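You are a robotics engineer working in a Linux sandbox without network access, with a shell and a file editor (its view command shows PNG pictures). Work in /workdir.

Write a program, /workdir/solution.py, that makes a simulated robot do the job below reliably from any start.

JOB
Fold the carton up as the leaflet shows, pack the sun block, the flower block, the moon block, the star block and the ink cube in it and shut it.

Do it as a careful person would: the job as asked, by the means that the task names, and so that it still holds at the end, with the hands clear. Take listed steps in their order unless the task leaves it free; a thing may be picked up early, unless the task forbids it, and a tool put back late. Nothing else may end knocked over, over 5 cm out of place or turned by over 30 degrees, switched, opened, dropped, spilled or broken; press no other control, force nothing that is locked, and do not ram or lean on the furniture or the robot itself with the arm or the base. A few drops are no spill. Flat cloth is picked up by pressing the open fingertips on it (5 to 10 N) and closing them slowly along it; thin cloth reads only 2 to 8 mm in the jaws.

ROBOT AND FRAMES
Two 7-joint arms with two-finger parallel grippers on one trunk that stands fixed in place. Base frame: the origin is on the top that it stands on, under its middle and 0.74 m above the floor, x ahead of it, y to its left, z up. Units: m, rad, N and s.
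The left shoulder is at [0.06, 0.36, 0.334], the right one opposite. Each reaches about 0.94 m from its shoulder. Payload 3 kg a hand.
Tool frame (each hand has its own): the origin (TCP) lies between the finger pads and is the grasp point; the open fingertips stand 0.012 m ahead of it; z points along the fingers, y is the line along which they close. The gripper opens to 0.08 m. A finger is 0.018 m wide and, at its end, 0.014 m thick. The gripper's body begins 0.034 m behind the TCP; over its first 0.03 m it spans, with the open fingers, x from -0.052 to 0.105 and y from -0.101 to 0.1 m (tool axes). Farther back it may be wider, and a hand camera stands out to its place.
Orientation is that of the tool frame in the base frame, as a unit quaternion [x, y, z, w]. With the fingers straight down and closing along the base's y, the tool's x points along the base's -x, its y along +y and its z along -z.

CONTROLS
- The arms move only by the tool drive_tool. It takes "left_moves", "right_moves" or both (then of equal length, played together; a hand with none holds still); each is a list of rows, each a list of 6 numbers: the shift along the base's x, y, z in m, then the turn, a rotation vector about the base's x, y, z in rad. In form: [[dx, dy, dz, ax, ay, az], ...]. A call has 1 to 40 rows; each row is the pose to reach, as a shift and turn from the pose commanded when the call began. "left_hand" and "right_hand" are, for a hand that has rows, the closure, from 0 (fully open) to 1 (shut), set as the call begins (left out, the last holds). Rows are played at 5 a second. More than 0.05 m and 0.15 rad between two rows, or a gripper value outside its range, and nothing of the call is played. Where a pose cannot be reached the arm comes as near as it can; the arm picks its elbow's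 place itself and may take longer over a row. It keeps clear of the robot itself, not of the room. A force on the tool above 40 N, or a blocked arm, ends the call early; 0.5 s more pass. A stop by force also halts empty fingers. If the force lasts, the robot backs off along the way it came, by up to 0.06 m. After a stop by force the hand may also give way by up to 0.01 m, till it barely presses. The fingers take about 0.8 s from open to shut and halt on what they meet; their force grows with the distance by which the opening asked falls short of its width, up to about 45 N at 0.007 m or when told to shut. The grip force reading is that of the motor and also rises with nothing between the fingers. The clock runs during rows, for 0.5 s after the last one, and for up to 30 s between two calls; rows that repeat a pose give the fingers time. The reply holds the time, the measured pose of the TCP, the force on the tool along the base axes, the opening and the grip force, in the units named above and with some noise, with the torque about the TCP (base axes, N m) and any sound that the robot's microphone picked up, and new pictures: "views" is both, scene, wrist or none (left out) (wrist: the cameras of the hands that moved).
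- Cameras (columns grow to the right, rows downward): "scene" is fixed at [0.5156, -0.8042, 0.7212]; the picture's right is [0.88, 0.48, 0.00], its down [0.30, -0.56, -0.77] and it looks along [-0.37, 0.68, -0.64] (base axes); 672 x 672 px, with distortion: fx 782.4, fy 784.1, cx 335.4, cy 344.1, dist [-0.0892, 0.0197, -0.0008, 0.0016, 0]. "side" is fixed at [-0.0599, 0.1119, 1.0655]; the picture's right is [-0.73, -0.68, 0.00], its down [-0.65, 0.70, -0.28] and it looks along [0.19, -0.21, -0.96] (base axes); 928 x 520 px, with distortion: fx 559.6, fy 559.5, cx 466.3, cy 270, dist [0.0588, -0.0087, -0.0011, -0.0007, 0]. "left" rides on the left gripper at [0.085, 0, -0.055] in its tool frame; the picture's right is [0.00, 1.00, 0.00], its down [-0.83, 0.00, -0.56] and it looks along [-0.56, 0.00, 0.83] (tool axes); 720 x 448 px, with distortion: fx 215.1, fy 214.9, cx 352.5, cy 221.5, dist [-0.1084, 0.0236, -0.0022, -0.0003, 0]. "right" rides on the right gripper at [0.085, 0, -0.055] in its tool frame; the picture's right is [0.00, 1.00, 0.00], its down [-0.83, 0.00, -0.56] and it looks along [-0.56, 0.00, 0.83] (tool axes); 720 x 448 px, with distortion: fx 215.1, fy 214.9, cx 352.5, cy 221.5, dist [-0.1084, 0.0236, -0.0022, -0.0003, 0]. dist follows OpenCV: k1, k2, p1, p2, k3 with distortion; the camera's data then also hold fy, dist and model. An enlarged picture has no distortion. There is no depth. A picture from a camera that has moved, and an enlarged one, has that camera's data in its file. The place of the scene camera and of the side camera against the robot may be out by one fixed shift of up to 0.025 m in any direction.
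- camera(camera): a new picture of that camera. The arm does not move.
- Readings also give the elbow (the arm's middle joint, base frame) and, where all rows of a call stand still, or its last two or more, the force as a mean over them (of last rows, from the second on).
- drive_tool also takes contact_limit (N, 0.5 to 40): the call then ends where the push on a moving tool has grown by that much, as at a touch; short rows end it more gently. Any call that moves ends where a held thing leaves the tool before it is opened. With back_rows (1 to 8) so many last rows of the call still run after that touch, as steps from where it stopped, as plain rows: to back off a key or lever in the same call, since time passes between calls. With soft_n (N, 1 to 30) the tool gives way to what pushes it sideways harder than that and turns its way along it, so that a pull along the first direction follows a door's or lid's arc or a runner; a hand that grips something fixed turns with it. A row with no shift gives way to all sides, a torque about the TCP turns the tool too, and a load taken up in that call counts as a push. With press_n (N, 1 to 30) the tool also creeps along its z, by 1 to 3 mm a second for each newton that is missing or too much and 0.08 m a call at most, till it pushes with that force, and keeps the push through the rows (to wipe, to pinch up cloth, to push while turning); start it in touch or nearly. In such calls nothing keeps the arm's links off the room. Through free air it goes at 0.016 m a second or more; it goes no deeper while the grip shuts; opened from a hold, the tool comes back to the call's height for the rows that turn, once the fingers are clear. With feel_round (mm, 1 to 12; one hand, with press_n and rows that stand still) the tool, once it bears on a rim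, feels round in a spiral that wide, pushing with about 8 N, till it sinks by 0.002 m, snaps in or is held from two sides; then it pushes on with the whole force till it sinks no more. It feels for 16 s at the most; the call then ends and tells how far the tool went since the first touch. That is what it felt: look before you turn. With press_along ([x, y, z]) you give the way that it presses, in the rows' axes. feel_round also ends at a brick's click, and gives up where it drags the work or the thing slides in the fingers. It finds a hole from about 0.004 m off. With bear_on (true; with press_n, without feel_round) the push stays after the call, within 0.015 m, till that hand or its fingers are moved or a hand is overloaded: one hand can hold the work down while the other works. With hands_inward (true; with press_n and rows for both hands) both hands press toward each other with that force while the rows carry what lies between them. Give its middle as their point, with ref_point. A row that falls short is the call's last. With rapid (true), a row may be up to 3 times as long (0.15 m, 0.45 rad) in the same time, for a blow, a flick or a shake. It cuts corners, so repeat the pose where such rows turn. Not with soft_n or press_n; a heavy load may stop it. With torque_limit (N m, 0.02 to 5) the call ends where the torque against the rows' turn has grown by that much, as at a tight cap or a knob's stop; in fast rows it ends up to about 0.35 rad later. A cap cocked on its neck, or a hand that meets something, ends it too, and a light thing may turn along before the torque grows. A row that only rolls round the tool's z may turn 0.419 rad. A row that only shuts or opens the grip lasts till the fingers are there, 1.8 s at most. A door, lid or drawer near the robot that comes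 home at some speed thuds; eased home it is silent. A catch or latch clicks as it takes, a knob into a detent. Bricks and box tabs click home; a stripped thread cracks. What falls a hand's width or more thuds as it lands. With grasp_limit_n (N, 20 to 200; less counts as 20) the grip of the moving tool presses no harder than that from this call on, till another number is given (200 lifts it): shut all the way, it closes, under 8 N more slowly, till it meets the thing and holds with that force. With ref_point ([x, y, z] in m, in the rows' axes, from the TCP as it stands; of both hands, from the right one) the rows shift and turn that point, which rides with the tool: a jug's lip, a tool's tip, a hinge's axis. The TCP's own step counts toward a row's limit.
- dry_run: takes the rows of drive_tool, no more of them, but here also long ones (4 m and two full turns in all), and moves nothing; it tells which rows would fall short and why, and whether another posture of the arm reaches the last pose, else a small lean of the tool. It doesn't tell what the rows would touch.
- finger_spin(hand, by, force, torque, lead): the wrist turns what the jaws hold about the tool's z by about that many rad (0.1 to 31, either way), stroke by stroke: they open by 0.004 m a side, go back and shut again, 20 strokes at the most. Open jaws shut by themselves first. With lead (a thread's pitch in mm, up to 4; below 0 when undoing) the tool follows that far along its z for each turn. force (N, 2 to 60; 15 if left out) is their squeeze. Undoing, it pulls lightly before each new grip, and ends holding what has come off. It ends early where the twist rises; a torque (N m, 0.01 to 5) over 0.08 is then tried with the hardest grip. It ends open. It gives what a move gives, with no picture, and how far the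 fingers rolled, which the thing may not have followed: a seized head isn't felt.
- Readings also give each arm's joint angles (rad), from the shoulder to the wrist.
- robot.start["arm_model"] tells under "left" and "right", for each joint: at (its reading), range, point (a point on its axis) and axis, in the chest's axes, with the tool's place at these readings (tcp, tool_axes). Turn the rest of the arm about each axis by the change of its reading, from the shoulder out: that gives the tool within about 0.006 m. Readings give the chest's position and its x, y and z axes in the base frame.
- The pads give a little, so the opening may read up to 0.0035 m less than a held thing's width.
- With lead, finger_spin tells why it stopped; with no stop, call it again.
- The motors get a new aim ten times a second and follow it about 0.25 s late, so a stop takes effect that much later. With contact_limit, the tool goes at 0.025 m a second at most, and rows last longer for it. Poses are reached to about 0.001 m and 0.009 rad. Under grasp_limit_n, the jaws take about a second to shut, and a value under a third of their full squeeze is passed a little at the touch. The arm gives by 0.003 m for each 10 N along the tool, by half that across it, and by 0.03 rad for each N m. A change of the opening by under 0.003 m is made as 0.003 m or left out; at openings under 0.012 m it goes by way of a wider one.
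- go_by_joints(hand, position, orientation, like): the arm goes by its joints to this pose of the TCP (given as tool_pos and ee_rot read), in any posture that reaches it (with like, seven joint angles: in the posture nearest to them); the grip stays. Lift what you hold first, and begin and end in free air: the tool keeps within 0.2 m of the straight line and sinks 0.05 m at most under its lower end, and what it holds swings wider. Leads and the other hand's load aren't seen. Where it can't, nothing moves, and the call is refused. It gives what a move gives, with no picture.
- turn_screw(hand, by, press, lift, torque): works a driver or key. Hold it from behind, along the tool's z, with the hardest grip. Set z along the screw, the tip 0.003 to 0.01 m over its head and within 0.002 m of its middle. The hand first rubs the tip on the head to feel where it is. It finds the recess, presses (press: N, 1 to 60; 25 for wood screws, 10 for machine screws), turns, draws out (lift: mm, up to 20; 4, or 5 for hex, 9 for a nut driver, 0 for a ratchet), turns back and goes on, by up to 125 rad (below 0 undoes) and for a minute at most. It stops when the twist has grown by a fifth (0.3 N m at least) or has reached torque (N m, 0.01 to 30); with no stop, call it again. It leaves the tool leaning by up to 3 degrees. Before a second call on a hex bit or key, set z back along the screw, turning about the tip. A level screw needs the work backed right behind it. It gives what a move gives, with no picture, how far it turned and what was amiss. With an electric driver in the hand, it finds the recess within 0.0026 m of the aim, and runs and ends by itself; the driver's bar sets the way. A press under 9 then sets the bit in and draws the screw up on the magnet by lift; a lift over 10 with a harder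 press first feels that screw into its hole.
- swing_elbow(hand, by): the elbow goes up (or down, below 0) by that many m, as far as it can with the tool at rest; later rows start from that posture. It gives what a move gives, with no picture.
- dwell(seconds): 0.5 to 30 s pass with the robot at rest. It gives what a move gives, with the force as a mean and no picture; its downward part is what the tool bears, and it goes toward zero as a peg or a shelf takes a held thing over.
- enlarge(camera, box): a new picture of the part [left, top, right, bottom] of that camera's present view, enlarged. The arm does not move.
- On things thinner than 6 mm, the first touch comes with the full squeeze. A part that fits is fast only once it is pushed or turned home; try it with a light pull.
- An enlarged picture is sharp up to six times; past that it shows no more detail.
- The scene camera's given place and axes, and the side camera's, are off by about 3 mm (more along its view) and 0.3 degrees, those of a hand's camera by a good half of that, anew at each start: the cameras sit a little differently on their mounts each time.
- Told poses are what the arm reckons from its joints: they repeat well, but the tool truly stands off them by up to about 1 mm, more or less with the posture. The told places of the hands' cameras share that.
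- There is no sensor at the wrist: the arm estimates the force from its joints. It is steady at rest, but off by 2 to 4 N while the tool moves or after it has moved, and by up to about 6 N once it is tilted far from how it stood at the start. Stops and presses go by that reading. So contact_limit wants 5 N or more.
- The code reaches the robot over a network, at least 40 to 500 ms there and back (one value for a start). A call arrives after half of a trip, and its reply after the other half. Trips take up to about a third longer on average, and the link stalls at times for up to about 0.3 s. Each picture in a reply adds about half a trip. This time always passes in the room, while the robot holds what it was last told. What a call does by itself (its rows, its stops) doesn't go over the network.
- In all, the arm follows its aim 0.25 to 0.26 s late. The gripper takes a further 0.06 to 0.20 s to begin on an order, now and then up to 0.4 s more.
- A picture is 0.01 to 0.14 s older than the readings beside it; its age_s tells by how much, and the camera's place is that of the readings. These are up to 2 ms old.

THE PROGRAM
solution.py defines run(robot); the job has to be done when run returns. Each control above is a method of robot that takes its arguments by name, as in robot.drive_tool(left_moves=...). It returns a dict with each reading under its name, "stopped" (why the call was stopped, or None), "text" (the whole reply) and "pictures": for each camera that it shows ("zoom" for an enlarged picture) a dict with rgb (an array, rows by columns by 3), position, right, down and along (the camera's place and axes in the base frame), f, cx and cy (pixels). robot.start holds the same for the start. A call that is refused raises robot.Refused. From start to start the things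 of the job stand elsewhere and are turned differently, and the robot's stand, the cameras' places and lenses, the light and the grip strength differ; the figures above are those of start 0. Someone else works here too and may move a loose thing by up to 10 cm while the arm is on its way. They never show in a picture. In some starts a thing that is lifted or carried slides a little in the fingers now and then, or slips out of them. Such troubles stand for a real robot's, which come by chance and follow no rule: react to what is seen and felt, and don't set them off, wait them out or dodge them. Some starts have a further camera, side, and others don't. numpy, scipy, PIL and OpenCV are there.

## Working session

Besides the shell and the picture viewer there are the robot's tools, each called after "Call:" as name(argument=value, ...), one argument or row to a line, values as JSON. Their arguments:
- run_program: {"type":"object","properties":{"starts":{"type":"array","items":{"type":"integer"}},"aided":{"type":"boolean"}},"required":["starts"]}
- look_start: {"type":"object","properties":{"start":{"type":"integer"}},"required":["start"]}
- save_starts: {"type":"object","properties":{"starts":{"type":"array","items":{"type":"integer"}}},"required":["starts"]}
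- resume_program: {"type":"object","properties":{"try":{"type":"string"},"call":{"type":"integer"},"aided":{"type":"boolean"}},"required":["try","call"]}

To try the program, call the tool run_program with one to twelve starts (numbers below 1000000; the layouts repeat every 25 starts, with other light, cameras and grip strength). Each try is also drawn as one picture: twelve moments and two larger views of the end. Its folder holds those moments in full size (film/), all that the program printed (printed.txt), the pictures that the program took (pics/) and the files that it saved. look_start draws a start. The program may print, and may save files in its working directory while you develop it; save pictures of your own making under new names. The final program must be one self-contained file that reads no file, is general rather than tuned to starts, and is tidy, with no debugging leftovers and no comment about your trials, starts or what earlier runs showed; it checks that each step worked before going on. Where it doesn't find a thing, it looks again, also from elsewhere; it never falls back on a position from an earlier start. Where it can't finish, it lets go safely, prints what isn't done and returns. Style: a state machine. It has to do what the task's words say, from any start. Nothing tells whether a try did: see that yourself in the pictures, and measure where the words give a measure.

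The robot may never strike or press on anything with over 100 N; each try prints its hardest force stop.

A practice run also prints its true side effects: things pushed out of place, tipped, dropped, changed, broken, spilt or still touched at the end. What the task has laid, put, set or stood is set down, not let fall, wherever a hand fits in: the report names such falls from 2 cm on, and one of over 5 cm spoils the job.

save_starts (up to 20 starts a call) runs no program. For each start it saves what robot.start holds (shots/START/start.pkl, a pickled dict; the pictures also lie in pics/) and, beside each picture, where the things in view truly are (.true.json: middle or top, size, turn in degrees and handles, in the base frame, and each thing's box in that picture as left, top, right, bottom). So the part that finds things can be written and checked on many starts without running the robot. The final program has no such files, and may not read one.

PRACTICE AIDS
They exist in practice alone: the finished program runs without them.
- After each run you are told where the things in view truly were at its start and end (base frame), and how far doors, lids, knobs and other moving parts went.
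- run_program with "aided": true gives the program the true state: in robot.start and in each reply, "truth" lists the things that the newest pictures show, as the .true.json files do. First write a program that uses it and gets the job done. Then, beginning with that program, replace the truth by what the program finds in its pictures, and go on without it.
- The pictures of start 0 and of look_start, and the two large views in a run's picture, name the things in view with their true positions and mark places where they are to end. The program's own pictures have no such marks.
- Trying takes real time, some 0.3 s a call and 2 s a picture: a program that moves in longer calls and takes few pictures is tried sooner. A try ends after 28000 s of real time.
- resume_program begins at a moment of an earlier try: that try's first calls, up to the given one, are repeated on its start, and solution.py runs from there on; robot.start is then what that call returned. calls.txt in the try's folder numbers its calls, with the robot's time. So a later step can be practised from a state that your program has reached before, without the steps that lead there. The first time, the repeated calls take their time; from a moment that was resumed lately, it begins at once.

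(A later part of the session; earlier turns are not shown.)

Call:
run_program(
  starts=[1015,1002,1004,1005,1006,1008,1009,1011,1014,1016,1021,1023],
  aided=false,
)

```text
start 1015: the program ran to its end; ended at 1135 s after 438 calls; force stops 0; side effects: none; picture: runs/127_start1015/film.png
truly, at the start (base frame, m): carton middle [0.161, -0.119, 0.002], turned -171.0 degrees; sun block middle [0.032, 0.123, 0.014], turned -87.0 degrees; carton inside top [0.161, -0.121, 0.003], turned -171.0 degrees; flower block middle [0.093, 0.127, 0.014], turned -87.0 degrees; moon block middle [0.215, 0.134, 0.014], turned -87.0 degrees; star block middle [0.276, 0.138, 0.014], turned -87.0 degrees; ink cube middle [0.154, 0.13, 0.014], turned -87.0 degrees; box folding leaflet middle [0.524, -0.063, 0.133], turned -91.0 degrees; yellow t-shirt middle [0.481, 0.349, 0.036], its own corners (two of the hem, then the upper outer ends) [[0.402, 0.345, 0.005], [0.474, 0.353, 0.005], [0.53, 0.251, 0.005], [0.426, 0.426, 0.005]], the middle of its top edge [0.565, 0.326, 0.009], 20% lying open; blue basket middle [0.478, 0.34, 0.04], turned -90.0 degrees; carton left side middle [0.266, -0.102, 0.002], turned to -0.0 degrees (shut 90.0, open 0.0)
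truly, at the end (base frame, m): carton middle [0.195, -0.07, 0.002], turned -166.0 degrees; sun block middle [0.201, -0.106, 0.013], turned -76.0 degrees; carton inside top [0.195, -0.071, 0.003], turned -166.0 degrees; flower block middle [0.22, -0.063, 0.013], turned -76.0 degrees; moon block middle [0.161, -0.077, 0.013], turned 14.0 degrees; star block middle [0.211, -0.029, 0.013], turned 14.0 degrees; ink cube middle [0.153, -0.043, 0.013], turned -77.0 degrees; box folding leaflet middle [0.538, -0.061, 0.133], turned -90.0 degrees; fabric ink pad middle [0.506, -0.572, 0.015], turned -84.0 degrees; folded yellow t-shirt middle [0.163, -0.585, 0.031], turned -89.0 degrees; folded yellow t-shirt middle [0.173, -0.581, 0.01], turned -91.0 degrees; fabric stamp middle [0.51, -0.65, 0.035], turned -90.0 degrees; green tray middle [0.508, -0.61, 0.008], turned -87.0 degrees; carton left lid wing middle [0.27, -0.056, 0.034], turned to 92.9 degrees (shut 90.0, open 0.0); carton left back ear middle [0.264, -0.124, 0.026], turned to 89.4 degrees (shut 90.0, open 0.0); carton left side middle [0.274, -0.051, 0.026], turned to 89.5 degrees (shut 90.0, open 0.0)
truly, parts that move: carton left side turns from 90 (shut) to 0 (open) degrees: -0 at the start, -0 to 134.9 on the way, 89.5 at the end; carton lid flap turns from 90 (shut) to 0 (open) degrees: 0 at the start, 0 to 116.2 on the way, 88.3 at the end; carton left lid wing turns from 90 (shut) to 0 (open) degrees: 0 at the start, 0 to 155.9 on the way, 92.9 at the end; carton left front ear turns from 90 (shut) to 0 (open) degrees: -0 at the start, -0.7 to 141.1 on the way, 89.6 at the end; carton front wall turns from 90 (shut) to 0 (open) degrees: -0 at the start, -0 to 90.6 on the way, 89.4 at the end; carton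 wall top turns from 90 (shut) to 0 (open) degrees: -0 at the start, -0.2 to 97.5 on the way, 89.1 at the end; carton inner wall turns from 90 (shut) to 0 (open) degrees: 0 at the start, 0 to 109.5 on the way, 90.1 at the end; carton lid turns from 90 (shut) to 0 (open) degrees: 0 at the start, -2.3 to 91.2 on the way, 91.1 at the end

start 1002: the program ran to its end; ended at 1090 s after 447 calls; force stops 0; side effects: none; picture: runs/127_start1002/film.png
truly, at the start (base frame, m): carton middle [0.129, -0.153, 0.002], turned -179.0 degrees; sun block middle [0.042, 0.113, 0.014], turned -88.0 degrees; carton inside top [0.129, -0.154, 0.003], turned -179.0 degrees; flower block middle [0.103, 0.115, 0.014], turned -88.0 degrees; moon block middle [0.225, 0.12, 0.014], turned -88.0 degrees; star block middle [0.286, 0.122, 0.014], turned -88.0 degrees; ink cube middle [0.164, 0.118, 0.014], turned -88.0 degrees; box folding leaflet middle [0.473, -0.155, 0.133], turned -84.0 degrees; yellow t-shirt middle [0.481, 0.299, 0.036], its own corners (two of the hem, then the upper outer ends) [[0.402, 0.295, 0.005], [0.474, 0.303, 0.005], [0.53, 0.201, 0.005], [0.426, 0.376, 0.005]], the middle of its top edge [0.565, 0.276, 0.009], 20% lying open; blue basket middle [0.478, 0.29, 0.04], turned -90.0 degrees; carton left side middle [0.235, -0.15, 0.002], turned to -0.0 degrees (shut 90.0, open 0.0); carton left front ear middle [0.233, -0.053, 0.002], turned to -0.0 degrees (shut 90.0, open 0.0)
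truly, at the end (base frame, m): carton middle [0.195, -0.076, 0.002], turned -165.0 degrees; sun block middle [0.204, -0.111, 0.013], turned -76.0 degrees; carton inside top [0.195, -0.078, 0.003], turned -165.0 degrees; flower block middle [0.222, -0.068, 0.013], turned -75.0 degrees; moon block middle [0.169, -0.085, 0.013], turned 15.0 degrees; star block middle [0.214, -0.036, 0.013], turned 15.0 degrees; ink cube middle [0.16, -0.048, 0.013], turned -76.0 degrees; box folding leaflet middle [0.474, -0.152, 0.133], turned -83.0 degrees; fabric ink pad middle [0.506, -0.622, 0.015], turned -84.0 degrees; folded yellow t-shirt middle [0.163, -0.635, 0.031], turned -89.0 degrees; folded yellow t-shirt middle [0.173, -0.631, 0.01], turned -91.0 degrees; green tray middle [0.508, -0.66, 0.008], turned -87.0 degrees; fabric stamp middle [0.51, -0.7, 0.035], turned -90.0 degrees; carton left lid wing middle [0.269, -0.061, 0.033], turned to 94.0 degrees (shut 90.0, open 0.0); carton left back ear middle [0.265, -0.129, 0.026], turned to 89.4 degrees (shut 90.0, open 0.0); carton left side middle [0.274, -0.055, 0.026], turned to 89.4 degrees (shut 90.0, open 0.0)
truly, parts that move: carton left side turns from 90 (shut) to 0 (open) degrees: -0 at the start, -0 to 136.6 on the way, 89.4 at the end; carton left front ear turns from 90 (shut) to 0 (open) degrees: -0 at the start, -2.8 to 142 on the way, 89.6 at the end; carton left lid wing turns from 90 (shut) to 0 (open) degrees: 0 at the start, 0 to 157.8 on the way, 94 at the end; carton inner wall turns from 90 (shut) to 0 (open) degrees: 0 at the start, 0 to 107.6 on the way, 90.1 at the end; carton wall top turns from 90 (shut) to 0 (open) degrees: -0 at the start, -0.3 to 97.3 on the way, 89 at the end; carton front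 wall turns from 90 (shut) to 0 (open) degrees: -0 at the start, -0 to 90.6 on the way, 89.4 at the end; carton lid flap turns from 90 (shut) to 0 (open) degrees: 0 at the start, 0 to 116.2 on the way, 87.4 at the end; carton lid turns from 90 (shut) to 0 (open) degrees: 0 at the start, -2.9 to 92.5 on the way, 92.2 at the end

start 1004: the program ran to its end; ended at 1073 s after 417 calls; force stops 0; side effects: none; picture: runs/127_start1004/film.png
truly, at the start (base frame, m): carton middle [0.123, -0.158, 0.002], turned 151.0 degrees; sun block middle [0.071, 0.113, 0.014], turned -91.0 degrees; carton inside top [0.122, -0.16, 0.003], turned 151.0 degrees; flower block middle [0.132, 0.112, 0.014], turned -91.0 degrees; moon block middle [0.254, 0.109, 0.014], turned -91.0 degrees; star block middle [0.315, 0.107, 0.014], turned -91.0 degrees; ink cube middle [0.193, 0.11, 0.014], turned -91.0 degrees; yellow t-shirt middle [0.481, 0.299, 0.036], its own corners (two of the hem, then the upper outer ends) [[0.402, 0.295, 0.005], [0.474, 0.303, 0.005], [0.53, 0.201, 0.005], [0.426, 0.376, 0.005]], the middle of its top edge [0.565, 0.276, 0.009], 20% lying open; blue basket middle [0.478, 0.29, 0.04], turned -90.0 degrees; box folding leaflet middle [0.423, -0.196, 0.133], turned -90.0 degrees
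truly, at the end (base frame, m): carton middle [0.194, -0.069, 0.002], turned -166.0 degrees; sun block middle [0.204, -0.106, 0.013], turned -75.0 degrees; carton inside top [0.195, -0.071, 0.003], turned -166.0 degrees; flower block middle [0.221, -0.064, 0.013], turned -75.0 degrees; moon block middle [0.165, -0.077, 0.013], turned 14.0 degrees; star block middle [0.213, -0.029, 0.013], turned 15.0 degrees; ink cube middle [0.156, -0.043, 0.013], turned -76.0 degrees; box folding leaflet middle [0.426, -0.194, 0.133], turned -89.0 degrees; fabric ink pad middle [0.506, -0.622, 0.015], turned -84.0 degrees; folded yellow t-shirt middle [0.163, -0.635, 0.031], turned -89.0 degrees; folded yellow t-shirt middle [0.173, -0.631, 0.01], turned -91.0 degrees; green tray middle [0.508, -0.66, 0.008], turned -87.0 degrees; fabric stamp middle [0.51, -0.7, 0.035], turned -90.0 degrees; carton left back ear middle [0.264, -0.122, 0.026], turned to 89.4 degrees (shut 90.0, open 0.0); carton left lid wing middle [0.269, -0.054, 0.031], turned to 93.6 degrees (shut 90.0, open 0.0); carton left side middle [0.274, -0.049, 0.026], turned to 89.6 degrees (shut 90.0, open 0.0)
truly, parts that move: carton inner wall turns from 90 (shut) to 0 (open) degrees: 0 at the start, 0 to 107.8 on the way, 90.1 at the end; carton wall top turns from 90 (shut) to 0 (open) degrees: -0 at the start, -0.2 to 97.1 on the way, 89 at the end; carton front wall turns from 90 (shut) to 0 (open) degrees: -0 at the start, -0 to 90.7 on the way, 89.4 at the end; carton left front ear turns from 90 (shut) to 0 (open) degrees: -0 at the start, -1 to 141.5 on the way, 89.6 at the end; carton right front ear turns from 90 (shut) to 0 (open) degrees: -0 at the start, -0.9 to 151.8 on the way, 89.6 at the end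; carton left lid wing turns from 90 (shut) to 0 (open) degrees: 0 at the start, 0 to 157.1 on the way, 93.6 at the end; carton left back ear turns from 90 (shut) to 0 (open) degrees: 0 at the start, -1.1 to 141.7 on the way, 89.4 at the end; carton left side turns from 90 (shut) to 0 (open) degrees: -0 at the start, -0 to 135.1 on the way, 89.6 at the end

start 1005: the program ran to its end; ended at 1397 s after 594 calls; force stops 1, the hardest at 40 N; side effects: order tray was pushed out of place; picture: runs/127_start1005/film.png
truly, at the start (base frame, m): carton middle [0.183, -0.108, 0.002], turned -146.0 degrees; sun block middle [0.022, 0.133, 0.014], turned -85.0 degrees; carton inside top [0.184, -0.109, 0.003], turned -146.0 degrees; flower block middle [0.082, 0.139, 0.014], turned -85.0 degrees; moon block middle [0.204, 0.15, 0.014], turned -85.0 degrees; star block middle [0.264, 0.156, 0.014], turned -85.0 degrees; ink cube middle [0.143, 0.144, 0.014], turned -85.0 degrees; box folding leaflet middle [0.51, -0.05, 0.133], turned -89.0 degrees; yellow t-shirt middle [0.481, 0.35, 0.036], its own corners (two of the hem, then the upper outer ends) [[0.402, 0.345, 0.005], [0.474, 0.353, 0.005], [0.53, 0.251, 0.005], [0.426, 0.426, 0.005]], the middle of its top edge [0.565, 0.327, 0.009], 20% lying open; blue basket middle [0.478, 0.34, 0.04], turned -90.0 degrees; carton left back ear middle [0.324, -0.127, 0.002], turned to 0.0 degrees (shut 90.0, open 0.0); carton left lid wing middle [0.369, -0.212, 0.002], turned to 0.0 degrees (shut 90.0, open 0.0); carton left side middle [0.271, -0.048, 0.002], turned to -0.0 degrees (shut 90.0, open 0.0)
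truly, at the end (base frame, m): carton middle [0.275, -0.05, 0.002], turned -164.0 degrees; sun block middle [0.277, -0.064, 0.013], turned -74.0 degrees; carton inside top [0.276, -0.052, 0.003], turned -164.0 degrees; flower block middle [0.291, -0.011, 0.013], turned -73.0 degrees; moon block middle [0.233, -0.026, 0.013], turned 16.0 degrees; star block middle [0.277, 0.199, 0.014], turned -89.0 degrees; ink cube middle [0.193, 0.211, 0.014], turned -90.0 degrees; carton lid flap middle [0.337, -0.27, 0.11], turned to 68.0 degrees (shut 90.0, open 0.0); fabric ink pad middle [0.506, -0.572, 0.015], turned -84.0 degrees; folded yellow t-shirt middle [0.163, -0.585, 0.031], turned -89.0 degrees; carton right lid wing middle [0.246, -0.231, 0.076], turned to 90.6 degrees (shut 90.0, open 0.0); carton lid middle [0.322, -0.216, 0.058], turned to -0.6 degrees (shut 90.0, open 0.0); folded yellow t-shirt middle [0.173, -0.581, 0.01], turned -91.0 degrees; fabric stamp middle [0.51, -0.65, 0.035], turned -90.0 degrees; green tray middle [0.508, -0.61, 0.008], turned -87.0 degrees; carton left lid wing middle [0.394, -0.19, 0.076], turned to 92.4 degrees (shut 90.0, open 0.0)
truly, parts that move: carton left back ear turns from 90 (shut) to 0 (open) degrees: 0 at the start, -1.8 to 142.2 on the way, 84.3 at the end; carton left lid wing turns from 90 (shut) to 0 (open) degrees: 0 at the start, 0 to 155 on the way, 92.4 at the end; carton left side turns from 90 (shut) to 0 (open) degrees: -0 at the start, -0 to 135.8 on the way, 89.7 at the end; carton lid flap turns from 90 (shut) to 0 (open) degrees: 0 at the start, 0 to 115.3 on the way, 68 at the end; carton left front ear turns from 90 (shut) to 0 (open) degrees: -0 at the start, -1.7 to 143.1 on the way, 89.6 at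 the end; carton front wall turns from 90 (shut) to 0 (open) degrees: -0 at the start, -0 to 90.7 on the way, 89.4 at the end; carton wall top turns from 90 (shut) to 0 (open) degrees: -0 at the start, -0.2 to 97.5 on the way, 89.3 at the end; carton right lid wing turns from 90 (shut) to 0 (open) degrees: 0 at the start, 0 to 152.2 on the way, 90.6 at the end
Trouble while trying to pack the blocks: what was held slipped from the fingers
Trouble while trying to pack the blocks: the block came down on something
Trouble while trying to pack the blocks: the block came down on something
Trouble while trying to pack the blocks: the block came down on something
Trouble while trying to pack the blocks: the block came down on something
Trouble while trying to pack the blocks: the block came down on something
Trouble while trying to pack the blocks: the block came down on something
Trouble while trying to pack the blocks: the block came down on something
Trouble while trying to pack the blocks: the block came down on something
Trouble while trying to pack the blocks: the block came down on something
Trouble while trying to pack the blocks: the block came down on something
Trouble while trying to pack the blocks: the block came down on something
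Not done: pack the blocks; shut the lid; push the box back; put the tray back; put the leaflet back

start 1006: the program ran to its end; ended at 1017 s after 438 calls; force stops 0; side effects: none; picture: runs/127_start1006/film.png
truly, at the start (base frame, m): carton middle [0.137, -0.119, 0.002], turned 174.0 degrees; sun block middle [0.069, 0.113, 0.014], turned -94.0 degrees; carton inside top [0.137, -0.121, 0.003], turned 174.0 degrees; flower block middle [0.13, 0.109, 0.014], turned -94.0 degrees; moon block middle [0.251, 0.1, 0.014], turned -94.0 degrees; star block middle [0.312, 0.095, 0.014], turned -94.0 degrees; ink cube middle [0.191, 0.104, 0.014], turned -94.0 degrees; yellow t-shirt middle [0.481, 0.299, 0.036], its own corners (two of the hem, then the upper outer ends) [[0.402, 0.295, 0.005], [0.474, 0.303, 0.005], [0.53, 0.201, 0.005], [0.426, 0.376, 0.005]], the middle of its top edge [0.565, 0.276, 0.009], 20% lying open; box folding leaflet middle [0.421, -0.248, 0.133], turned -88.0 degrees; blue basket middle [0.478, 0.29, 0.04], turned -90.0 degrees; carton left side middle [0.242, -0.13, 0.002], turned to -0.0 degrees (shut 90.0, open 0.0); carton left front ear middle [0.252, -0.033, 0.002], turned to -0.0 degrees (shut 90.0, open 0.0); order tray middle [0.191, 0.104, 0.005], turned -4.0 degrees; carton left back ear middle [0.232, -0.225, 0.002], turned to 0.0 degrees (shut 90.0, open 0.0)
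truly, at the end (base frame, m): carton middle [0.189, -0.095, 0.002], turned -170.0 degrees; sun block middle [0.194, -0.134, 0.013], turned -80.0 degrees; carton inside top [0.189, -0.097, 0.003], turned -170.0 degrees; flower block middle [0.216, -0.091, 0.013], turned -80.0 degrees; moon block middle [0.158, -0.101, 0.013], turned 10.0 degrees; star block middle [0.209, -0.056, 0.013], turned 10.0 degrees; ink cube middle [0.152, -0.067, 0.013], turned -80.0 degrees; box folding leaflet middle [0.423, -0.249, 0.133], turned -87.0 degrees; fabric ink pad middle [0.506, -0.622, 0.015], turned -84.0 degrees; folded yellow t-shirt middle [0.163, -0.635, 0.031], turned -89.0 degrees; folded yellow t-shirt middle [0.173, -0.631, 0.01], turned -91.0 degrees; green tray middle [0.508, -0.66, 0.008], turned -87.0 degrees; fabric stamp middle [0.51, -0.7, 0.035], turned -90.0 degrees; carton left lid wing middle [0.264, -0.085, 0.034], turned to 93.0 degrees (shut 90.0, open 0.0); carton left side middle [0.269, -0.081, 0.026], turned to 89.5 degrees (shut 90.0, open 0.0); carton left back ear middle [0.255, -0.153, 0.026], turned to 89.4 degrees (shut 90.0, open 0.0)
truly, parts that move: carton left side turns from 90 (shut) to 0 (open) degrees: -0 at the start, -0 to 135.8 on the way, 89.5 at the end; carton left front ear turns from 90 (shut) to 0 (open) degrees: -0 at the start, -1.8 to 141 on the way, 89.6 at the end; carton left back ear turns from 90 (shut) to 0 (open) degrees: 0 at the start, -1.8 to 141.3 on the way, 89.4 at the end; carton wall top turns from 90 (shut) to 0 (open) degrees: -0 at the start, -0.2 to 98.3 on the way, 89.4 at the end; carton inner wall turns from 90 (shut) to 0 (open) degrees: 0 at the start, 0 to 107.4 on the way, 89.8 at the end;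 carton front wall turns from 90 (shut) to 0 (open) degrees: -0 at the start, -0 to 90.7 on the way, 89.4 at the end; carton left lid wing turns from 90 (shut) to 0 (open) degrees: 0 at the start, 0 to 156.2 on the way, 93 at the end; carton lid flap turns from 90 (shut) to 0 (open) degrees: 0 at the start, 0 to 116 on the way, 88.2 at the end

start 1008: the program ran to its end; ended at 970 s after 426 calls; force stops 0; side effects: none; picture: runs/127_start1008/film.png
truly, at the start (base frame, m): carton middle [0.13, -0.146, 0.002], turned 172.0 degrees; sun block middle [0.043, 0.131, 0.014], turned -87.0 degrees; carton inside top [0.13, -0.148, 0.003], turned 172.0 degrees; flower block middle [0.104, 0.134, 0.014], turned -87.0 degrees; moon block middle [0.226, 0.142, 0.014], turned -87.0 degrees; star block middle [0.287, 0.145, 0.014], turned -87.0 degrees; ink cube middle [0.165, 0.138, 0.014], turned -87.0 degrees; yellow t-shirt middle [0.481, 0.349, 0.036], its own corners (two of the hem, then the upper outer ends) [[0.402, 0.345, 0.005], [0.474, 0.353, 0.005], [0.53, 0.251, 0.005], [0.426, 0.426, 0.005]], the middle of its top edge [0.565, 0.326, 0.009], 20% lying open; blue basket middle [0.478, 0.34, 0.04], turned -90.0 degrees; box folding leaflet middle [0.4, -0.226, 0.133], turned -95.0 degrees; carton left front ear middle [0.248, -0.064, 0.002], turned to -0.0 degrees (shut 90.0, open 0.0); carton left side middle [0.235, -0.16, 0.002], turned to -0.0 degrees (shut 90.0, open 0.0)
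truly, at the end (base frame, m): carton middle [0.195, -0.069, 0.002], turned -165.0 degrees; sun block middle [0.205, -0.105, 0.013], turned -76.0 degrees; carton inside top [0.196, -0.071, 0.003], turned -165.0 degrees; flower block middle [0.223, -0.064, 0.013], turned -76.0 degrees; moon block middle [0.167, -0.078, 0.013], turned 14.0 degrees; star block middle [0.214, -0.027, 0.013], turned 14.0 degrees; ink cube middle [0.16, -0.042, 0.013], turned -75.0 degrees; box folding leaflet middle [0.405, -0.224, 0.133], turned -94.0 degrees; fabric ink pad middle [0.506, -0.572, 0.015], turned -84.0 degrees; folded yellow t-shirt middle [0.163, -0.585, 0.031], turned -89.0 degrees; folded yellow t-shirt middle [0.173, -0.581, 0.01], turned -91.0 degrees; fabric stamp middle [0.51, -0.65, 0.035], turned -90.0 degrees; green tray middle [0.508, -0.61, 0.008], turned -87.0 degrees; carton left back ear middle [0.265, -0.122, 0.026], turned to 89.4 degrees (shut 90.0, open 0.0); carton left lid wing middle [0.27, -0.054, 0.031], turned to 93.7 degrees (shut 90.0, open 0.0); carton left side middle [0.274, -0.049, 0.026], turned to 89.5 degrees (shut 90.0, open 0.0)
truly, parts that move: carton left front ear turns from 90 (shut) to 0 (open) degrees: -0 at the start, -1.5 to 141.8 on the way, 89.6 at the end; carton left side turns from 90 (shut) to 0 (open) degrees: -0 at the start, -0 to 135.6 on the way, 89.5 at the end; carton left lid wing turns from 90 (shut) to 0 (open) degrees: 0 at the start, 0 to 157.3 on the way, 93.7 at the end; carton inner wall turns from 90 (shut) to 0 (open) degrees: 0 at the start, 0 to 106.3 on the way, 90.1 at the end; carton wall top turns from 90 (shut) to 0 (open) degrees: -0 at the start, -0.2 to 97.6 on the way, 89.1 at the end; carton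 front wall turns from 90 (shut) to 0 (open) degrees: -0 at the start, -0 to 90.7 on the way, 89.4 at the end; carton left back ear turns from 90 (shut) to 0 (open) degrees: 0 at the start, -1.6 to 141.5 on the way, 89.4 at the end; carton lid flap turns from 90 (shut) to 0 (open) degrees: 0 at the start, 0 to 115.4 on the way, 86.4 at the end

start 1009: the program ran to its end; ended at 954 s after 418 calls; force stops 1, the hardest at 40 N; side effects: none; picture: runs/127_start1009/film.png
truly, at the start (base frame, m): carton middle [0.191, -0.113, 0.002], turned 148.0 degrees; sun block middle [0.041, 0.165, 0.014], turned -97.0 degrees; carton inside top [0.19, -0.115, 0.003], turned 148.0 degrees; flower block middle [0.102, 0.157, 0.014], turned -97.0 degrees; moon block middle [0.223, 0.141, 0.014], turned -97.0 degrees; star block middle [0.283, 0.134, 0.014], turned -97.0 degrees; ink cube middle [0.162, 0.149, 0.014], turned -97.0 degrees; yellow t-shirt middle [0.481, 0.35, 0.036], its own corners (two of the hem, then the upper outer ends) [[0.402, 0.345, 0.005], [0.474, 0.353, 0.005], [0.53, 0.251, 0.005], [0.426, 0.426, 0.005]], the middle of its top edge [0.565, 0.327, 0.009], 20% lying open; blue basket middle [0.478, 0.34, 0.04], turned -90.0 degrees; box folding leaflet middle [0.497, -0.111, 0.133], turned -99.0 degrees
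truly, at the end (base frame, m): carton middle [0.196, -0.067, 0.002], turned -166.0 degrees; sun block middle [0.205, -0.104, 0.013], turned -77.0 degrees; carton inside top [0.196, -0.069, 0.003], turned -166.0 degrees; flower block middle [0.223, -0.063, 0.013], turned -75.0 degrees; moon block middle [0.166, -0.074, 0.013], turned 14.0 degrees; star block middle [0.214, -0.027, 0.013], turned 13.0 degrees; ink cube middle [0.158, -0.041, 0.013], turned -77.0 degrees; box folding leaflet middle [0.501, -0.111, 0.133], turned -99.0 degrees; fabric ink pad middle [0.506, -0.572, 0.015], turned -84.0 degrees; folded yellow t-shirt middle [0.163, -0.585, 0.031], turned -89.0 degrees; folded yellow t-shirt middle [0.173, -0.581, 0.01], turned -91.0 degrees; fabric stamp middle [0.51, -0.65, 0.035], turned -90.0 degrees; green tray middle [0.508, -0.61, 0.008], turned -87.0 degrees; carton left lid wing middle [0.271, -0.052, 0.034], turned to 91.4 degrees (shut 90.0, open 0.0); carton left back ear middle [0.265, -0.12, 0.026], turned to 89.4 degrees (shut 90.0, open 0.0); carton left side middle [0.275, -0.047, 0.026], turned to 89.7 degrees (shut 90.0, open 0.0)
truly, parts that move: carton left front ear turns from 90 (shut) to 0 (open) degrees: -0 at the start, -1.1 to 143.5 on the way, 89.6 at the end; carton inner wall turns from 90 (shut) to 0 (open) degrees: 0 at the start, 0 to 107.7 on the way, 89.9 at the end; carton wall top turns from 90 (shut) to 0 (open) degrees: -0 at the start, -0.2 to 98.3 on the way, 89.3 at the end; carton front wall turns from 90 (shut) to 0 (open) degrees: -0 at the start, -0 to 90.7 on the way, 89.4 at the end; carton right front ear turns from 90 (shut) to 0 (open) degrees: -0 at the start, -0.4 to 150.1 on the way, 89.6 at the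 end; carton right side turns from 90 (shut) to 0 (open) degrees: -0 at the start, -0 to 134.6 on the way, 89.1 at the end; carton left lid wing turns from 90 (shut) to 0 (open) degrees: 0 at the start, 0 to 153.6 on the way, 91.4 at the end; carton left back ear turns from 90 (shut) to 0 (open) degrees: 0 at the start, -1.1 to 142.5 on the way, 89.4 at the end

start 1011: the program ran to its end; ended at 962 s after 427 calls; force stops 1, the hardest at 40 N; side effects: none; picture: runs/127_start1011/film.png
truly, at the start (base frame, m): carton middle [0.138, -0.196, 0.002], turned -176.0 degrees; sun block middle [0.025, 0.113, 0.014], turned -90.0 degrees; carton inside top [0.138, -0.198, 0.003], turned -176.0 degrees; flower block middle [0.086, 0.113, 0.014], turned -90.0 degrees; moon block middle [0.208, 0.113, 0.014], turned -90.0 degrees; star block middle [0.269, 0.113, 0.014], turned -90.0 degrees; ink cube middle [0.147, 0.113, 0.014], turned -90.0 degrees; yellow t-shirt middle [0.481, 0.299, 0.036], its own corners (two of the hem, then the upper outer ends) [[0.402, 0.295, 0.005], [0.474, 0.303, 0.005], [0.53, 0.201, 0.005], [0.426, 0.376, 0.005]], the middle of its top edge [0.565, 0.276, 0.009], 20% lying open; box folding leaflet middle [0.445, -0.177, 0.133], turned -81.0 degrees; blue basket middle [0.478, 0.29, 0.04], turned -90.0 degrees; carton left side middle [0.244, -0.189, 0.002], turned to -0.0 degrees (shut 90.0, open 0.0); carton left front ear middle [0.237, -0.092, 0.002], turned to -0.0 degrees (shut 90.0, open 0.0)
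truly, at the end (base frame, m): carton middle [0.192, -0.077, 0.002], turned -165.0 degrees; sun block middle [0.204, -0.114, 0.013], turned -74.0 degrees; carton inside top [0.192, -0.078, 0.003], turned -165.0 degrees; flower block middle [0.221, -0.072, 0.013], turned -75.0 degrees; moon block middle [0.167, -0.085, 0.013], turned 14.0 degrees; star block middle [0.213, -0.037, 0.013], turned 15.0 degrees; ink cube middle [0.157, -0.049, 0.013], turned -76.0 degrees; box folding leaflet middle [0.449, -0.172, 0.133], turned -80.0 degrees; fabric ink pad middle [0.506, -0.622, 0.015], turned -84.0 degrees; folded yellow t-shirt middle [0.163, -0.635, 0.031], turned -89.0 degrees; folded yellow t-shirt middle [0.173, -0.631, 0.01], turned -91.0 degrees; green tray middle [0.508, -0.66, 0.008], turned -87.0 degrees; fabric stamp middle [0.51, -0.7, 0.035], turned -90.0 degrees; carton left lid wing middle [0.266, -0.061, 0.033], turned to 93.3 degrees (shut 90.0, open 0.0); carton left back ear middle [0.262, -0.129, 0.026], turned to 89.4 degrees (shut 90.0, open 0.0); carton left side middle [0.271, -0.056, 0.026], turned to 89.3 degrees (shut 90.0, open 0.0)
truly, parts that move: carton left side turns from 90 (shut) to 0 (open) degrees: -0 at the start, -0 to 134.9 on the way, 89.3 at the end; carton left front ear turns from 90 (shut) to 0 (open) degrees: -0 at the start, -0.8 to 139.9 on the way, 89.6 at the end; carton left lid wing turns from 90 (shut) to 0 (open) degrees: 0 at the start, 0 to 156.9 on the way, 93.3 at the end; carton lid flap turns from 90 (shut) to 0 (open) degrees: 0 at the start, 0 to 117.3 on the way, 87.8 at the end; carton inner wall turns from 90 (shut) to 0 (open) degrees: 0 at the start, 0 to 106.3 on the way, 90 at the end; carton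 wall top turns from 90 (shut) to 0 (open) degrees: -0 at the start, -0.3 to 97.2 on the way, 89.2 at the end; carton front wall turns from 90 (shut) to 0 (open) degrees: -0 at the start, -0 to 90.7 on the way, 89.4 at the end; carton left back ear turns from 90 (shut) to 0 (open) degrees: 0 at the start, -0.8 to 141.4 on the way, 89.4 at the end
Trouble while trying to fold the lid's flap: stopped in row 4 (right hand): the force on the tool passed its limit at 40 N (the readings are from after the stop); the commanded pose is now the measured one

start 1014: the program ran to its end; ended at 940 s after 424 calls; force stops 0; side effects: none; picture: runs/127_start1014/film.png
truly, at the start (base frame, m): carton middle [0.207, -0.119, 0.002], turned 168.0 degrees; sun block middle [0.071, 0.15, 0.014], turned -101.0 degrees; carton inside top [0.207, -0.121, 0.003], turned 168.0 degrees; flower block middle [0.131, 0.138, 0.014], turned -101.0 degrees; moon block middle [0.251, 0.115, 0.014], turned -101.0 degrees; star block middle [0.311, 0.103, 0.014], turned -101.0 degrees; ink cube middle [0.191, 0.127, 0.014], turned -101.0 degrees; box folding leaflet middle [0.519, -0.086, 0.133], turned -91.0 degrees; yellow t-shirt middle [0.481, 0.35, 0.036], its own corners (two of the hem, then the upper outer ends) [[0.402, 0.345, 0.005], [0.474, 0.353, 0.005], [0.53, 0.251, 0.005], [0.426, 0.426, 0.005]], the middle of its top edge [0.565, 0.327, 0.009], 20% lying open; blue basket middle [0.478, 0.34, 0.04], turned -90.0 degrees; carton left side middle [0.311, -0.142, 0.002], turned to -0.0 degrees (shut 90.0, open 0.0); carton left front ear middle [0.332, -0.047, 0.002], turned to -0.0 degrees (shut 90.0, open 0.0); carton left back ear middle [0.29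, -0.236, 0.002], turned to 0.0 degrees (shut 90.0, open 0.0); carton left lid wing middle [0.259, -0.326, 0.002], turned to 0.0 degrees (shut 90.0, open 0.0)
truly, at the end (base frame, m): carton middle [0.194, -0.074, 0.002], turned -168.0 degrees; sun block middle [0.203, -0.11, 0.013], turned -78.0 degrees; carton inside top [0.194, -0.076, 0.003], turned -168.0 degrees; flower block middle [0.221, -0.068, 0.013], turned -78.0 degrees; moon block middle [0.167, -0.084, 0.013], turned 13.0 degrees; star block middle [0.214, -0.035, 0.013], turned 12.0 degrees; ink cube middle [0.159, -0.045, 0.013], turned -78.0 degrees; box folding leaflet middle [0.523, -0.087, 0.133], turned -91.0 degrees; fabric ink pad middle [0.506, -0.572, 0.015], turned -84.0 degrees; folded yellow t-shirt middle [0.163, -0.585, 0.031], turned -89.0 degrees; folded yellow t-shirt middle [0.173, -0.581, 0.01], turned -91.0 degrees; fabric stamp middle [0.51, -0.65, 0.035], turned -90.0 degrees; green tray middle [0.508, -0.61, 0.008], turned -87.0 degrees; carton left lid wing middle [0.269, -0.061, 0.033], turned to 92.9 degrees (shut 90.0, open 0.0); carton left back ear middle [0.261, -0.129, 0.026], turned to 89.4 degrees (shut 90.0, open 0.0); carton left side middle [0.273, -0.056, 0.026], turned to 89.6 degrees (shut 90.0, open 0.0)
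truly, parts that move: carton left side turns from 90 (shut) to 0 (open) degrees: -0 at the start, -0 to 135.9 on the way, 89.6 at the end; carton left front ear turns from 90 (shut) to 0 (open) degrees: -0 at the start, -1.9 to 141.6 on the way, 89.6 at the end; carton left back ear turns from 90 (shut) to 0 (open) degrees: 0 at the start, -1.9 to 141.9 on the way, 89.4 at the end; carton left lid wing turns from 90 (shut) to 0 (open) degrees: 0 at the start, 0 to 156.1 on the way, 92.9 at the end; carton wall top turns from 90 (shut) to 0 (open) degrees: -0 at the start, -0.3 to 97.4 on the way, 89.2 at the end; carton inner wall turns from 90 (shut) to 0 (open) degrees: 0 at the start, 0 to 106.9 on the way, 90 at the end; carton front wall turns from 90 (shut) to 0 (open) degrees: -0 at the start, -0 to 90.6 on the way, 89.4 at the end; carton right front ear turns from 90 (shut) to 0 (open) degrees: -0 at the start, -0.1 to 151.4 on the way, 89.6 at the end

start 1016: the program ran to its end; ended at 1097 s after 452 calls; force stops 0; side effects: none; picture: runs/127_start1016/film.png
truly, at the start (base frame, m): carton middle [0.134, -0.138, 0.002], turned -179.0 degrees; sun block middle [0.021, 0.169, 0.014], turned -104.0 degrees; carton inside top [0.134, -0.14, 0.003], turned -179.0 degrees; flower block middle [0.08, 0.154, 0.014], turned -104.0 degrees; moon block middle [0.199, 0.125, 0.014], turned -104.0 degrees; star block middle [0.258, 0.11, 0.014], turned -104.0 degrees; ink cube middle [0.139, 0.14, 0.014], turned -104.0 degrees; yellow t-shirt middle [0.481, 0.35, 0.036], its own corners (two of the hem, then the upper outer ends) [[0.402, 0.345, 0.005], [0.474, 0.353, 0.005], [0.53, 0.251, 0.005], [0.426, 0.426, 0.005]], the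 middle of its top edge [0.565, 0.327, 0.009], 20% lying open; blue basket middle [0.478, 0.34, 0.04], turned -90.0 degrees; box folding leaflet middle [0.424, -0.174, 0.133], turned -96.0 degrees
truly, at the end (base frame, m): carton middle [0.196, -0.067, 0.002], turned -166.0 degrees; sun block middle [0.206, -0.104, 0.013], turned -77.0 degrees; carton inside top [0.196, -0.069, 0.003], turned -166.0 degrees; flower block middle [0.224, -0.063, 0.013], turned -77.0 degrees; moon block middle [0.17, -0.076, 0.013], turned 14.0 degrees; star block middle [0.215, -0.028, 0.013], turned 14.0 degrees; ink cube middle [0.16, -0.039, 0.013], turned -76.0 degrees; box folding leaflet middle [0.425, -0.174, 0.133], turned -95.0 degrees; fabric ink pad middle [0.506, -0.572, 0.015], turned -84.0 degrees; folded yellow t-shirt middle [0.163, -0.585, 0.031], turned -89.0 degrees; folded yellow t-shirt middle [0.173, -0.581, 0.01], turned -91.0 degrees; fabric stamp middle [0.51, -0.65, 0.035], turned -90.0 degrees; green tray middle [0.508, -0.61, 0.008], turned -87.0 degrees; carton left lid wing middle [0.271, -0.053, 0.034], turned to 91.9 degrees (shut 90.0, open 0.0); carton left back ear middle [0.264, -0.121, 0.026], turned to 89.4 degrees (shut 90.0, open 0.0); carton left side middle [0.275, -0.048, 0.026], turned to 89.7 degrees (shut 90.0, open 0.0)
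truly, parts that move: carton left lid wing turns from 90 (shut) to 0 (open) degrees: 0 at the start, 0 to 154.4 on the way, 91.9 at the end; carton left front ear turns from 90 (shut) to 0 (open) degrees: -0 at the start, -0.4 to 140.2 on the way, 89.6 at the end; carton wall top turns from 90 (shut) to 0 (open) degrees: -0 at the start, -0.2 to 97.7 on the way, 88.7 at the end; carton inner wall turns from 90 (shut) to 0 (open) degrees: 0 at the start, 0 to 107.1 on the way, 90.4 at the end; carton front wall turns from 90 (shut) to 0 (open) degrees: -0 at the start, -0 to 90.6 on the way, 89.4 at the end; carton left side turns from 90 (shut) to 0 (open) degrees: -0 at the start, -0 to 134.6 on the way, 89.7 at the end; carton lid flap turns from 90 (shut) to 0 (open) degrees: 0 at the start, 0 to 117.4 on the way, 88.1 at the end; carton lid turns from 90 (shut) to 0 (open) degrees: 0 at the start, -1.5 to 91.7 on the way, 91.3 at the end

start 1021: the program ran to its end; ended at 1072 s after 415 calls; force stops 1, the hardest at 40 N; side effects: none; picture: runs/127_start1021/film.png
truly, at the start (base frame, m): carton middle [0.152, -0.149, 0.002], turned 166.0 degrees; sun block middle [0.024, 0.11, 0.014], turned -82.0 degrees; carton inside top [0.152, -0.151, 0.003], turned 166.0 degrees; flower block middle [0.084, 0.119, 0.014], turned -82.0 degrees; moon block middle [0.205, 0.137, 0.014], turned -82.0 degrees; star block middle [0.265, 0.145, 0.014], turned -82.0 degrees; ink cube middle [0.144, 0.128, 0.014], turned -82.0 degrees; yellow t-shirt middle [0.481, 0.349, 0.036], its own corners (two of the hem, then the upper outer ends) [[0.402, 0.345, 0.005], [0.474, 0.353, 0.005], [0.53, 0.251, 0.005], [0.426, 0.426, 0.005]], the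 middle of its top edge [0.565, 0.326, 0.009], 20% lying open; blue basket middle [0.478, 0.34, 0.04], turned -90.0 degrees; box folding leaflet middle [0.432, -0.184, 0.133], turned -102.0 degrees
truly, at the end (base frame, m): carton middle [0.195, -0.068, 0.002], turned -165.0 degrees; sun block middle [0.203, -0.103, 0.013], turned -76.0 degrees; carton inside top [0.196, -0.07, 0.003], turned -165.0 degrees; flower block middle [0.221, -0.062, 0.013], turned -75.0 degrees; moon block middle [0.165, -0.077, 0.013], turned 15.0 degrees; star block middle [0.212, -0.029, 0.013], turned 13.0 degrees; ink cube middle [0.154, -0.041, 0.013], turned -76.0 degrees; box folding leaflet middle [0.434, -0.185, 0.133], turned -101.0 degrees; fabric ink pad middle [0.506, -0.572, 0.015], turned -84.0 degrees; folded yellow t-shirt middle [0.163, -0.585, 0.031], turned -89.0 degrees; folded yellow t-shirt middle [0.173, -0.581, 0.01], turned -91.0 degrees; fabric stamp middle [0.51, -0.65, 0.035], turned -90.0 degrees; green tray middle [0.508, -0.61, 0.008], turned -87.0 degrees; carton left lid wing middle [0.269, -0.053, 0.033], turned to 93.9 degrees (shut 90.0, open 0.0); carton left back ear middle [0.265, -0.121, 0.026], turned to 89.4 degrees (shut 90.0, open 0.0); carton left side middle [0.274, -0.047, 0.026], turned to 89.9 degrees (shut 90.0, open 0.0)
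truly, parts that move: carton left front ear turns from 90 (shut) to 0 (open) degrees: -0 at the start, -2.5 to 140.3 on the way, 89.6 at the end; carton left lid wing turns from 90 (shut) to 0 (open) degrees: 0 at the start, 0 to 157.5 on the way, 93.9 at the end; carton inner wall turns from 90 (shut) to 0 (open) degrees: 0 at the start, 0 to 108 on the way, 90.1 at the end; carton wall top turns from 90 (shut) to 0 (open) degrees: -0 at the start, -0.3 to 97.3 on the way, 89 at the end; carton front wall turns from 90 (shut) to 0 (open) degrees: -0 at the start, -0 to 90.7 on the way, 89.4 at the end; carton left side turns from 90 (shut) to 0 (open) degrees: -0 at the start, -0 to 136.4 on the way, 89.9 at the end; carton left back ear turns from 90 (shut) to 0 (open) degrees: 0 at the start, -2.6 to 141.5 on the way, 89.4 at the end; carton lid flap turns from 90 (shut) to 0 (open) degrees: 0 at the start, 0 to 115.7 on the way, 87.8 at the end

start 1023: the program ran to its end; ended at 1020 s after 438 calls; force stops 0; side effects: none; picture: runs/127_start1023/film.png
truly, at the start (base frame, m): carton middle [0.167, -0.091, 0.002], turned 160.0 degrees; sun block middle [0.045, 0.144, 0.014], turned -91.0 degrees; carton inside top [0.166, -0.092, 0.003], turned 160.0 degrees; flower block middle [0.106, 0.142, 0.014], turned -91.0 degrees; moon block middle [0.228, 0.14, 0.014], turned -91.0 degrees; star block middle [0.289, 0.138, 0.014], turned -91.0 degrees; ink cube middle [0.167, 0.141, 0.014], turned -91.0 degrees; box folding leaflet middle [0.462, -0.05, 0.133], turned -87.0 degrees; yellow t-shirt middle [0.481, 0.349, 0.036], its own corners (two of the hem, then the upper outer ends) [[0.402, 0.345, 0.005], [0.474, 0.353,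 0.005], [0.53, 0.251, 0.005], [0.426, 0.426, 0.005]], the middle of its top edge [0.565, 0.326, 0.009], 20% lying open; blue basket middle [0.478, 0.34, 0.04], turned -90.0 degrees; carton left front ear middle [0.3, -0.035, 0.002], turned to -0.0 degrees (shut 90.0, open 0.0)
truly, at the end (base frame, m): carton middle [0.195, -0.07, 0.002], turned -166.0 degrees; sun block middle [0.204, -0.107, 0.013], turned -77.0 degrees; carton inside top [0.195, -0.071, 0.003], turned -166.0 degrees; flower block middle [0.223, -0.065, 0.013], turned -77.0 degrees; moon block middle [0.168, -0.078, 0.013], turned 13.0 degrees; star block middle [0.214, -0.031, 0.013], turned 13.0 degrees; ink cube middle [0.158, -0.043, 0.013], turned -77.0 degrees; box folding leaflet middle [0.464, -0.048, 0.133], turned -86.0 degrees; fabric ink pad middle [0.506, -0.572, 0.015], turned -84.0 degrees; folded yellow t-shirt middle [0.163, -0.585, 0.031], turned -89.0 degrees; folded yellow t-shirt middle [0.173, -0.581, 0.01], turned -91.0 degrees; fabric stamp middle [0.51, -0.65, 0.035], turned -90.0 degrees; green tray middle [0.508, -0.61, 0.008], turned -87.0 degrees; carton left lid wing middle [0.27, -0.056, 0.033], turned to 92.5 degrees (shut 90.0, open 0.0); carton left back ear middle [0.263, -0.124, 0.026], turned to 89.4 degrees (shut 90.0, open 0.0); carton left side middle [0.274, -0.051, 0.026], turned to 89.6 degrees (shut 90.0, open 0.0)
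truly, parts that move: carton left front ear turns from 90 (shut) to 0 (open) degrees: -0 at the start, -1 to 140.8 on the way, 89.6 at the end; carton left side turns from 90 (shut) to 0 (open) degrees: -0 at the start, -0 to 135.1 on the way, 89.6 at the end; carton wall top turns from 90 (shut) to 0 (open) degrees: -0 at the start, -0.3 to 97.2 on the way, 89.1 at the end; carton front wall turns from 90 (shut) to 0 (open) degrees: -0 at the start, -0 to 90.6 on the way, 89.4 at the end; carton inner wall turns from 90 (shut) to 0 (open) degrees: 0 at the start, 0 to 106.8 on the way, 90.1 at the end; carton right front ear turns from 90 (shut) to 0 (open) degrees: -0 at the start, -0 to 151.5 on the way, 89.6 at the end; carton left lid wing turns from 90 (shut) to 0 (open) degrees: 0 at the start, 0 to 155.5 on the way, 92.5 at the end; carton left back ear turns from 90 (shut) to 0 (open) degrees: 0 at the start, -1.1 to 142.1 on the way, 89.4 at the end
```

```bash
cd /workdir && ls runs/127_start1005/pics | grep zoom.png | tr '\n' ' ' && python3 - <<'E'
import cv2, numpy as np, glob, os
ims=[]
for s in (1015,1002,1004,1005,1006,1008,1009,1011,1014,1016,1021,1023):
    f=sorted(glob.glob(f'runs/127_start{s}/film/11_*'))[0]; i=cv2.imread(f); h,w=i.shape[:2]
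    i=cv2.resize(i[int(.2*h):int(.72*h),int(.2*w):int(.8*w)],(400,347),interpolation=cv2.INTER_CUBIC); cv2.putText(i,str(s),(5,22),0,.7,(0,255,255),2); ims.append(i)
cv2.imwrite('v/ends.png',np.vstack([np.hstack(ims[k:k+4]) for k in (0,4,8)]))
E
```

```text
007_zoom.png 008_zoom.png 030_zoom.png 042_zoom.png 046_zoom.png 059_zoom.png 072_zoom.png 085_zoom.png 097_zoom.png 098_zoom.png 138_zoom.png 139_zoom.png 152_zoom.png 179_zoom.png 191_zoom.png 219_zoom.png 220_zoom.png 268_zoom.png 280_zoom.png 314_zoom.png 315_zoom.png 327_zoom.png 342_zoom.png 343_zoom.png 355_zoom.png 357_zoom.png 359_zoom.png 361_zoom.png 374_zoom.png 376_zoom.png 378_zoom.png 380_zoom.png 385_zoom.png 392_zoom.png 394_zoom.png 396_zoom.png 402_zoom.png 409_zoom.png 411_zoom.png 413_zoom.png 418_zoom.png 430_zoom.png 432_zoom.png 434_zoom.png 436_zoom.png 441_zoom.png 453_zoom.png 455_zoom.png 457_zoom.png 459_zoom.png 464_zoom.png 476_zoom.png 478_zoom.png 480_zoom.png 482_zoom.png 487_zoom.png 499_zoom.png 501_zoom.png 503_zoom.png 505_zoom.png 510_zoom.png 521_zoom.png 523_zoom.png 526_zoom.png 528_zoom.png 533_zoom.png 544_zoom.png 546_zoom.png 548_zoom.png 550_zoom.png 556_zoom.png 567_zoom.png 569_zoom.png 571_zoom.png 573_zoom.png 578_zoom.png 590_zoom.png 592_zoom.png 594_zoom.png 596_zoom.png 601_zoom.png 612_zoom.png 614_zoom.png 617_zoom.png 619_zoom.png 624_zoom.png 635_zoom.png 637_zoom.png 639_zoom.png 641_zoom.png 646_zoom.png 
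```

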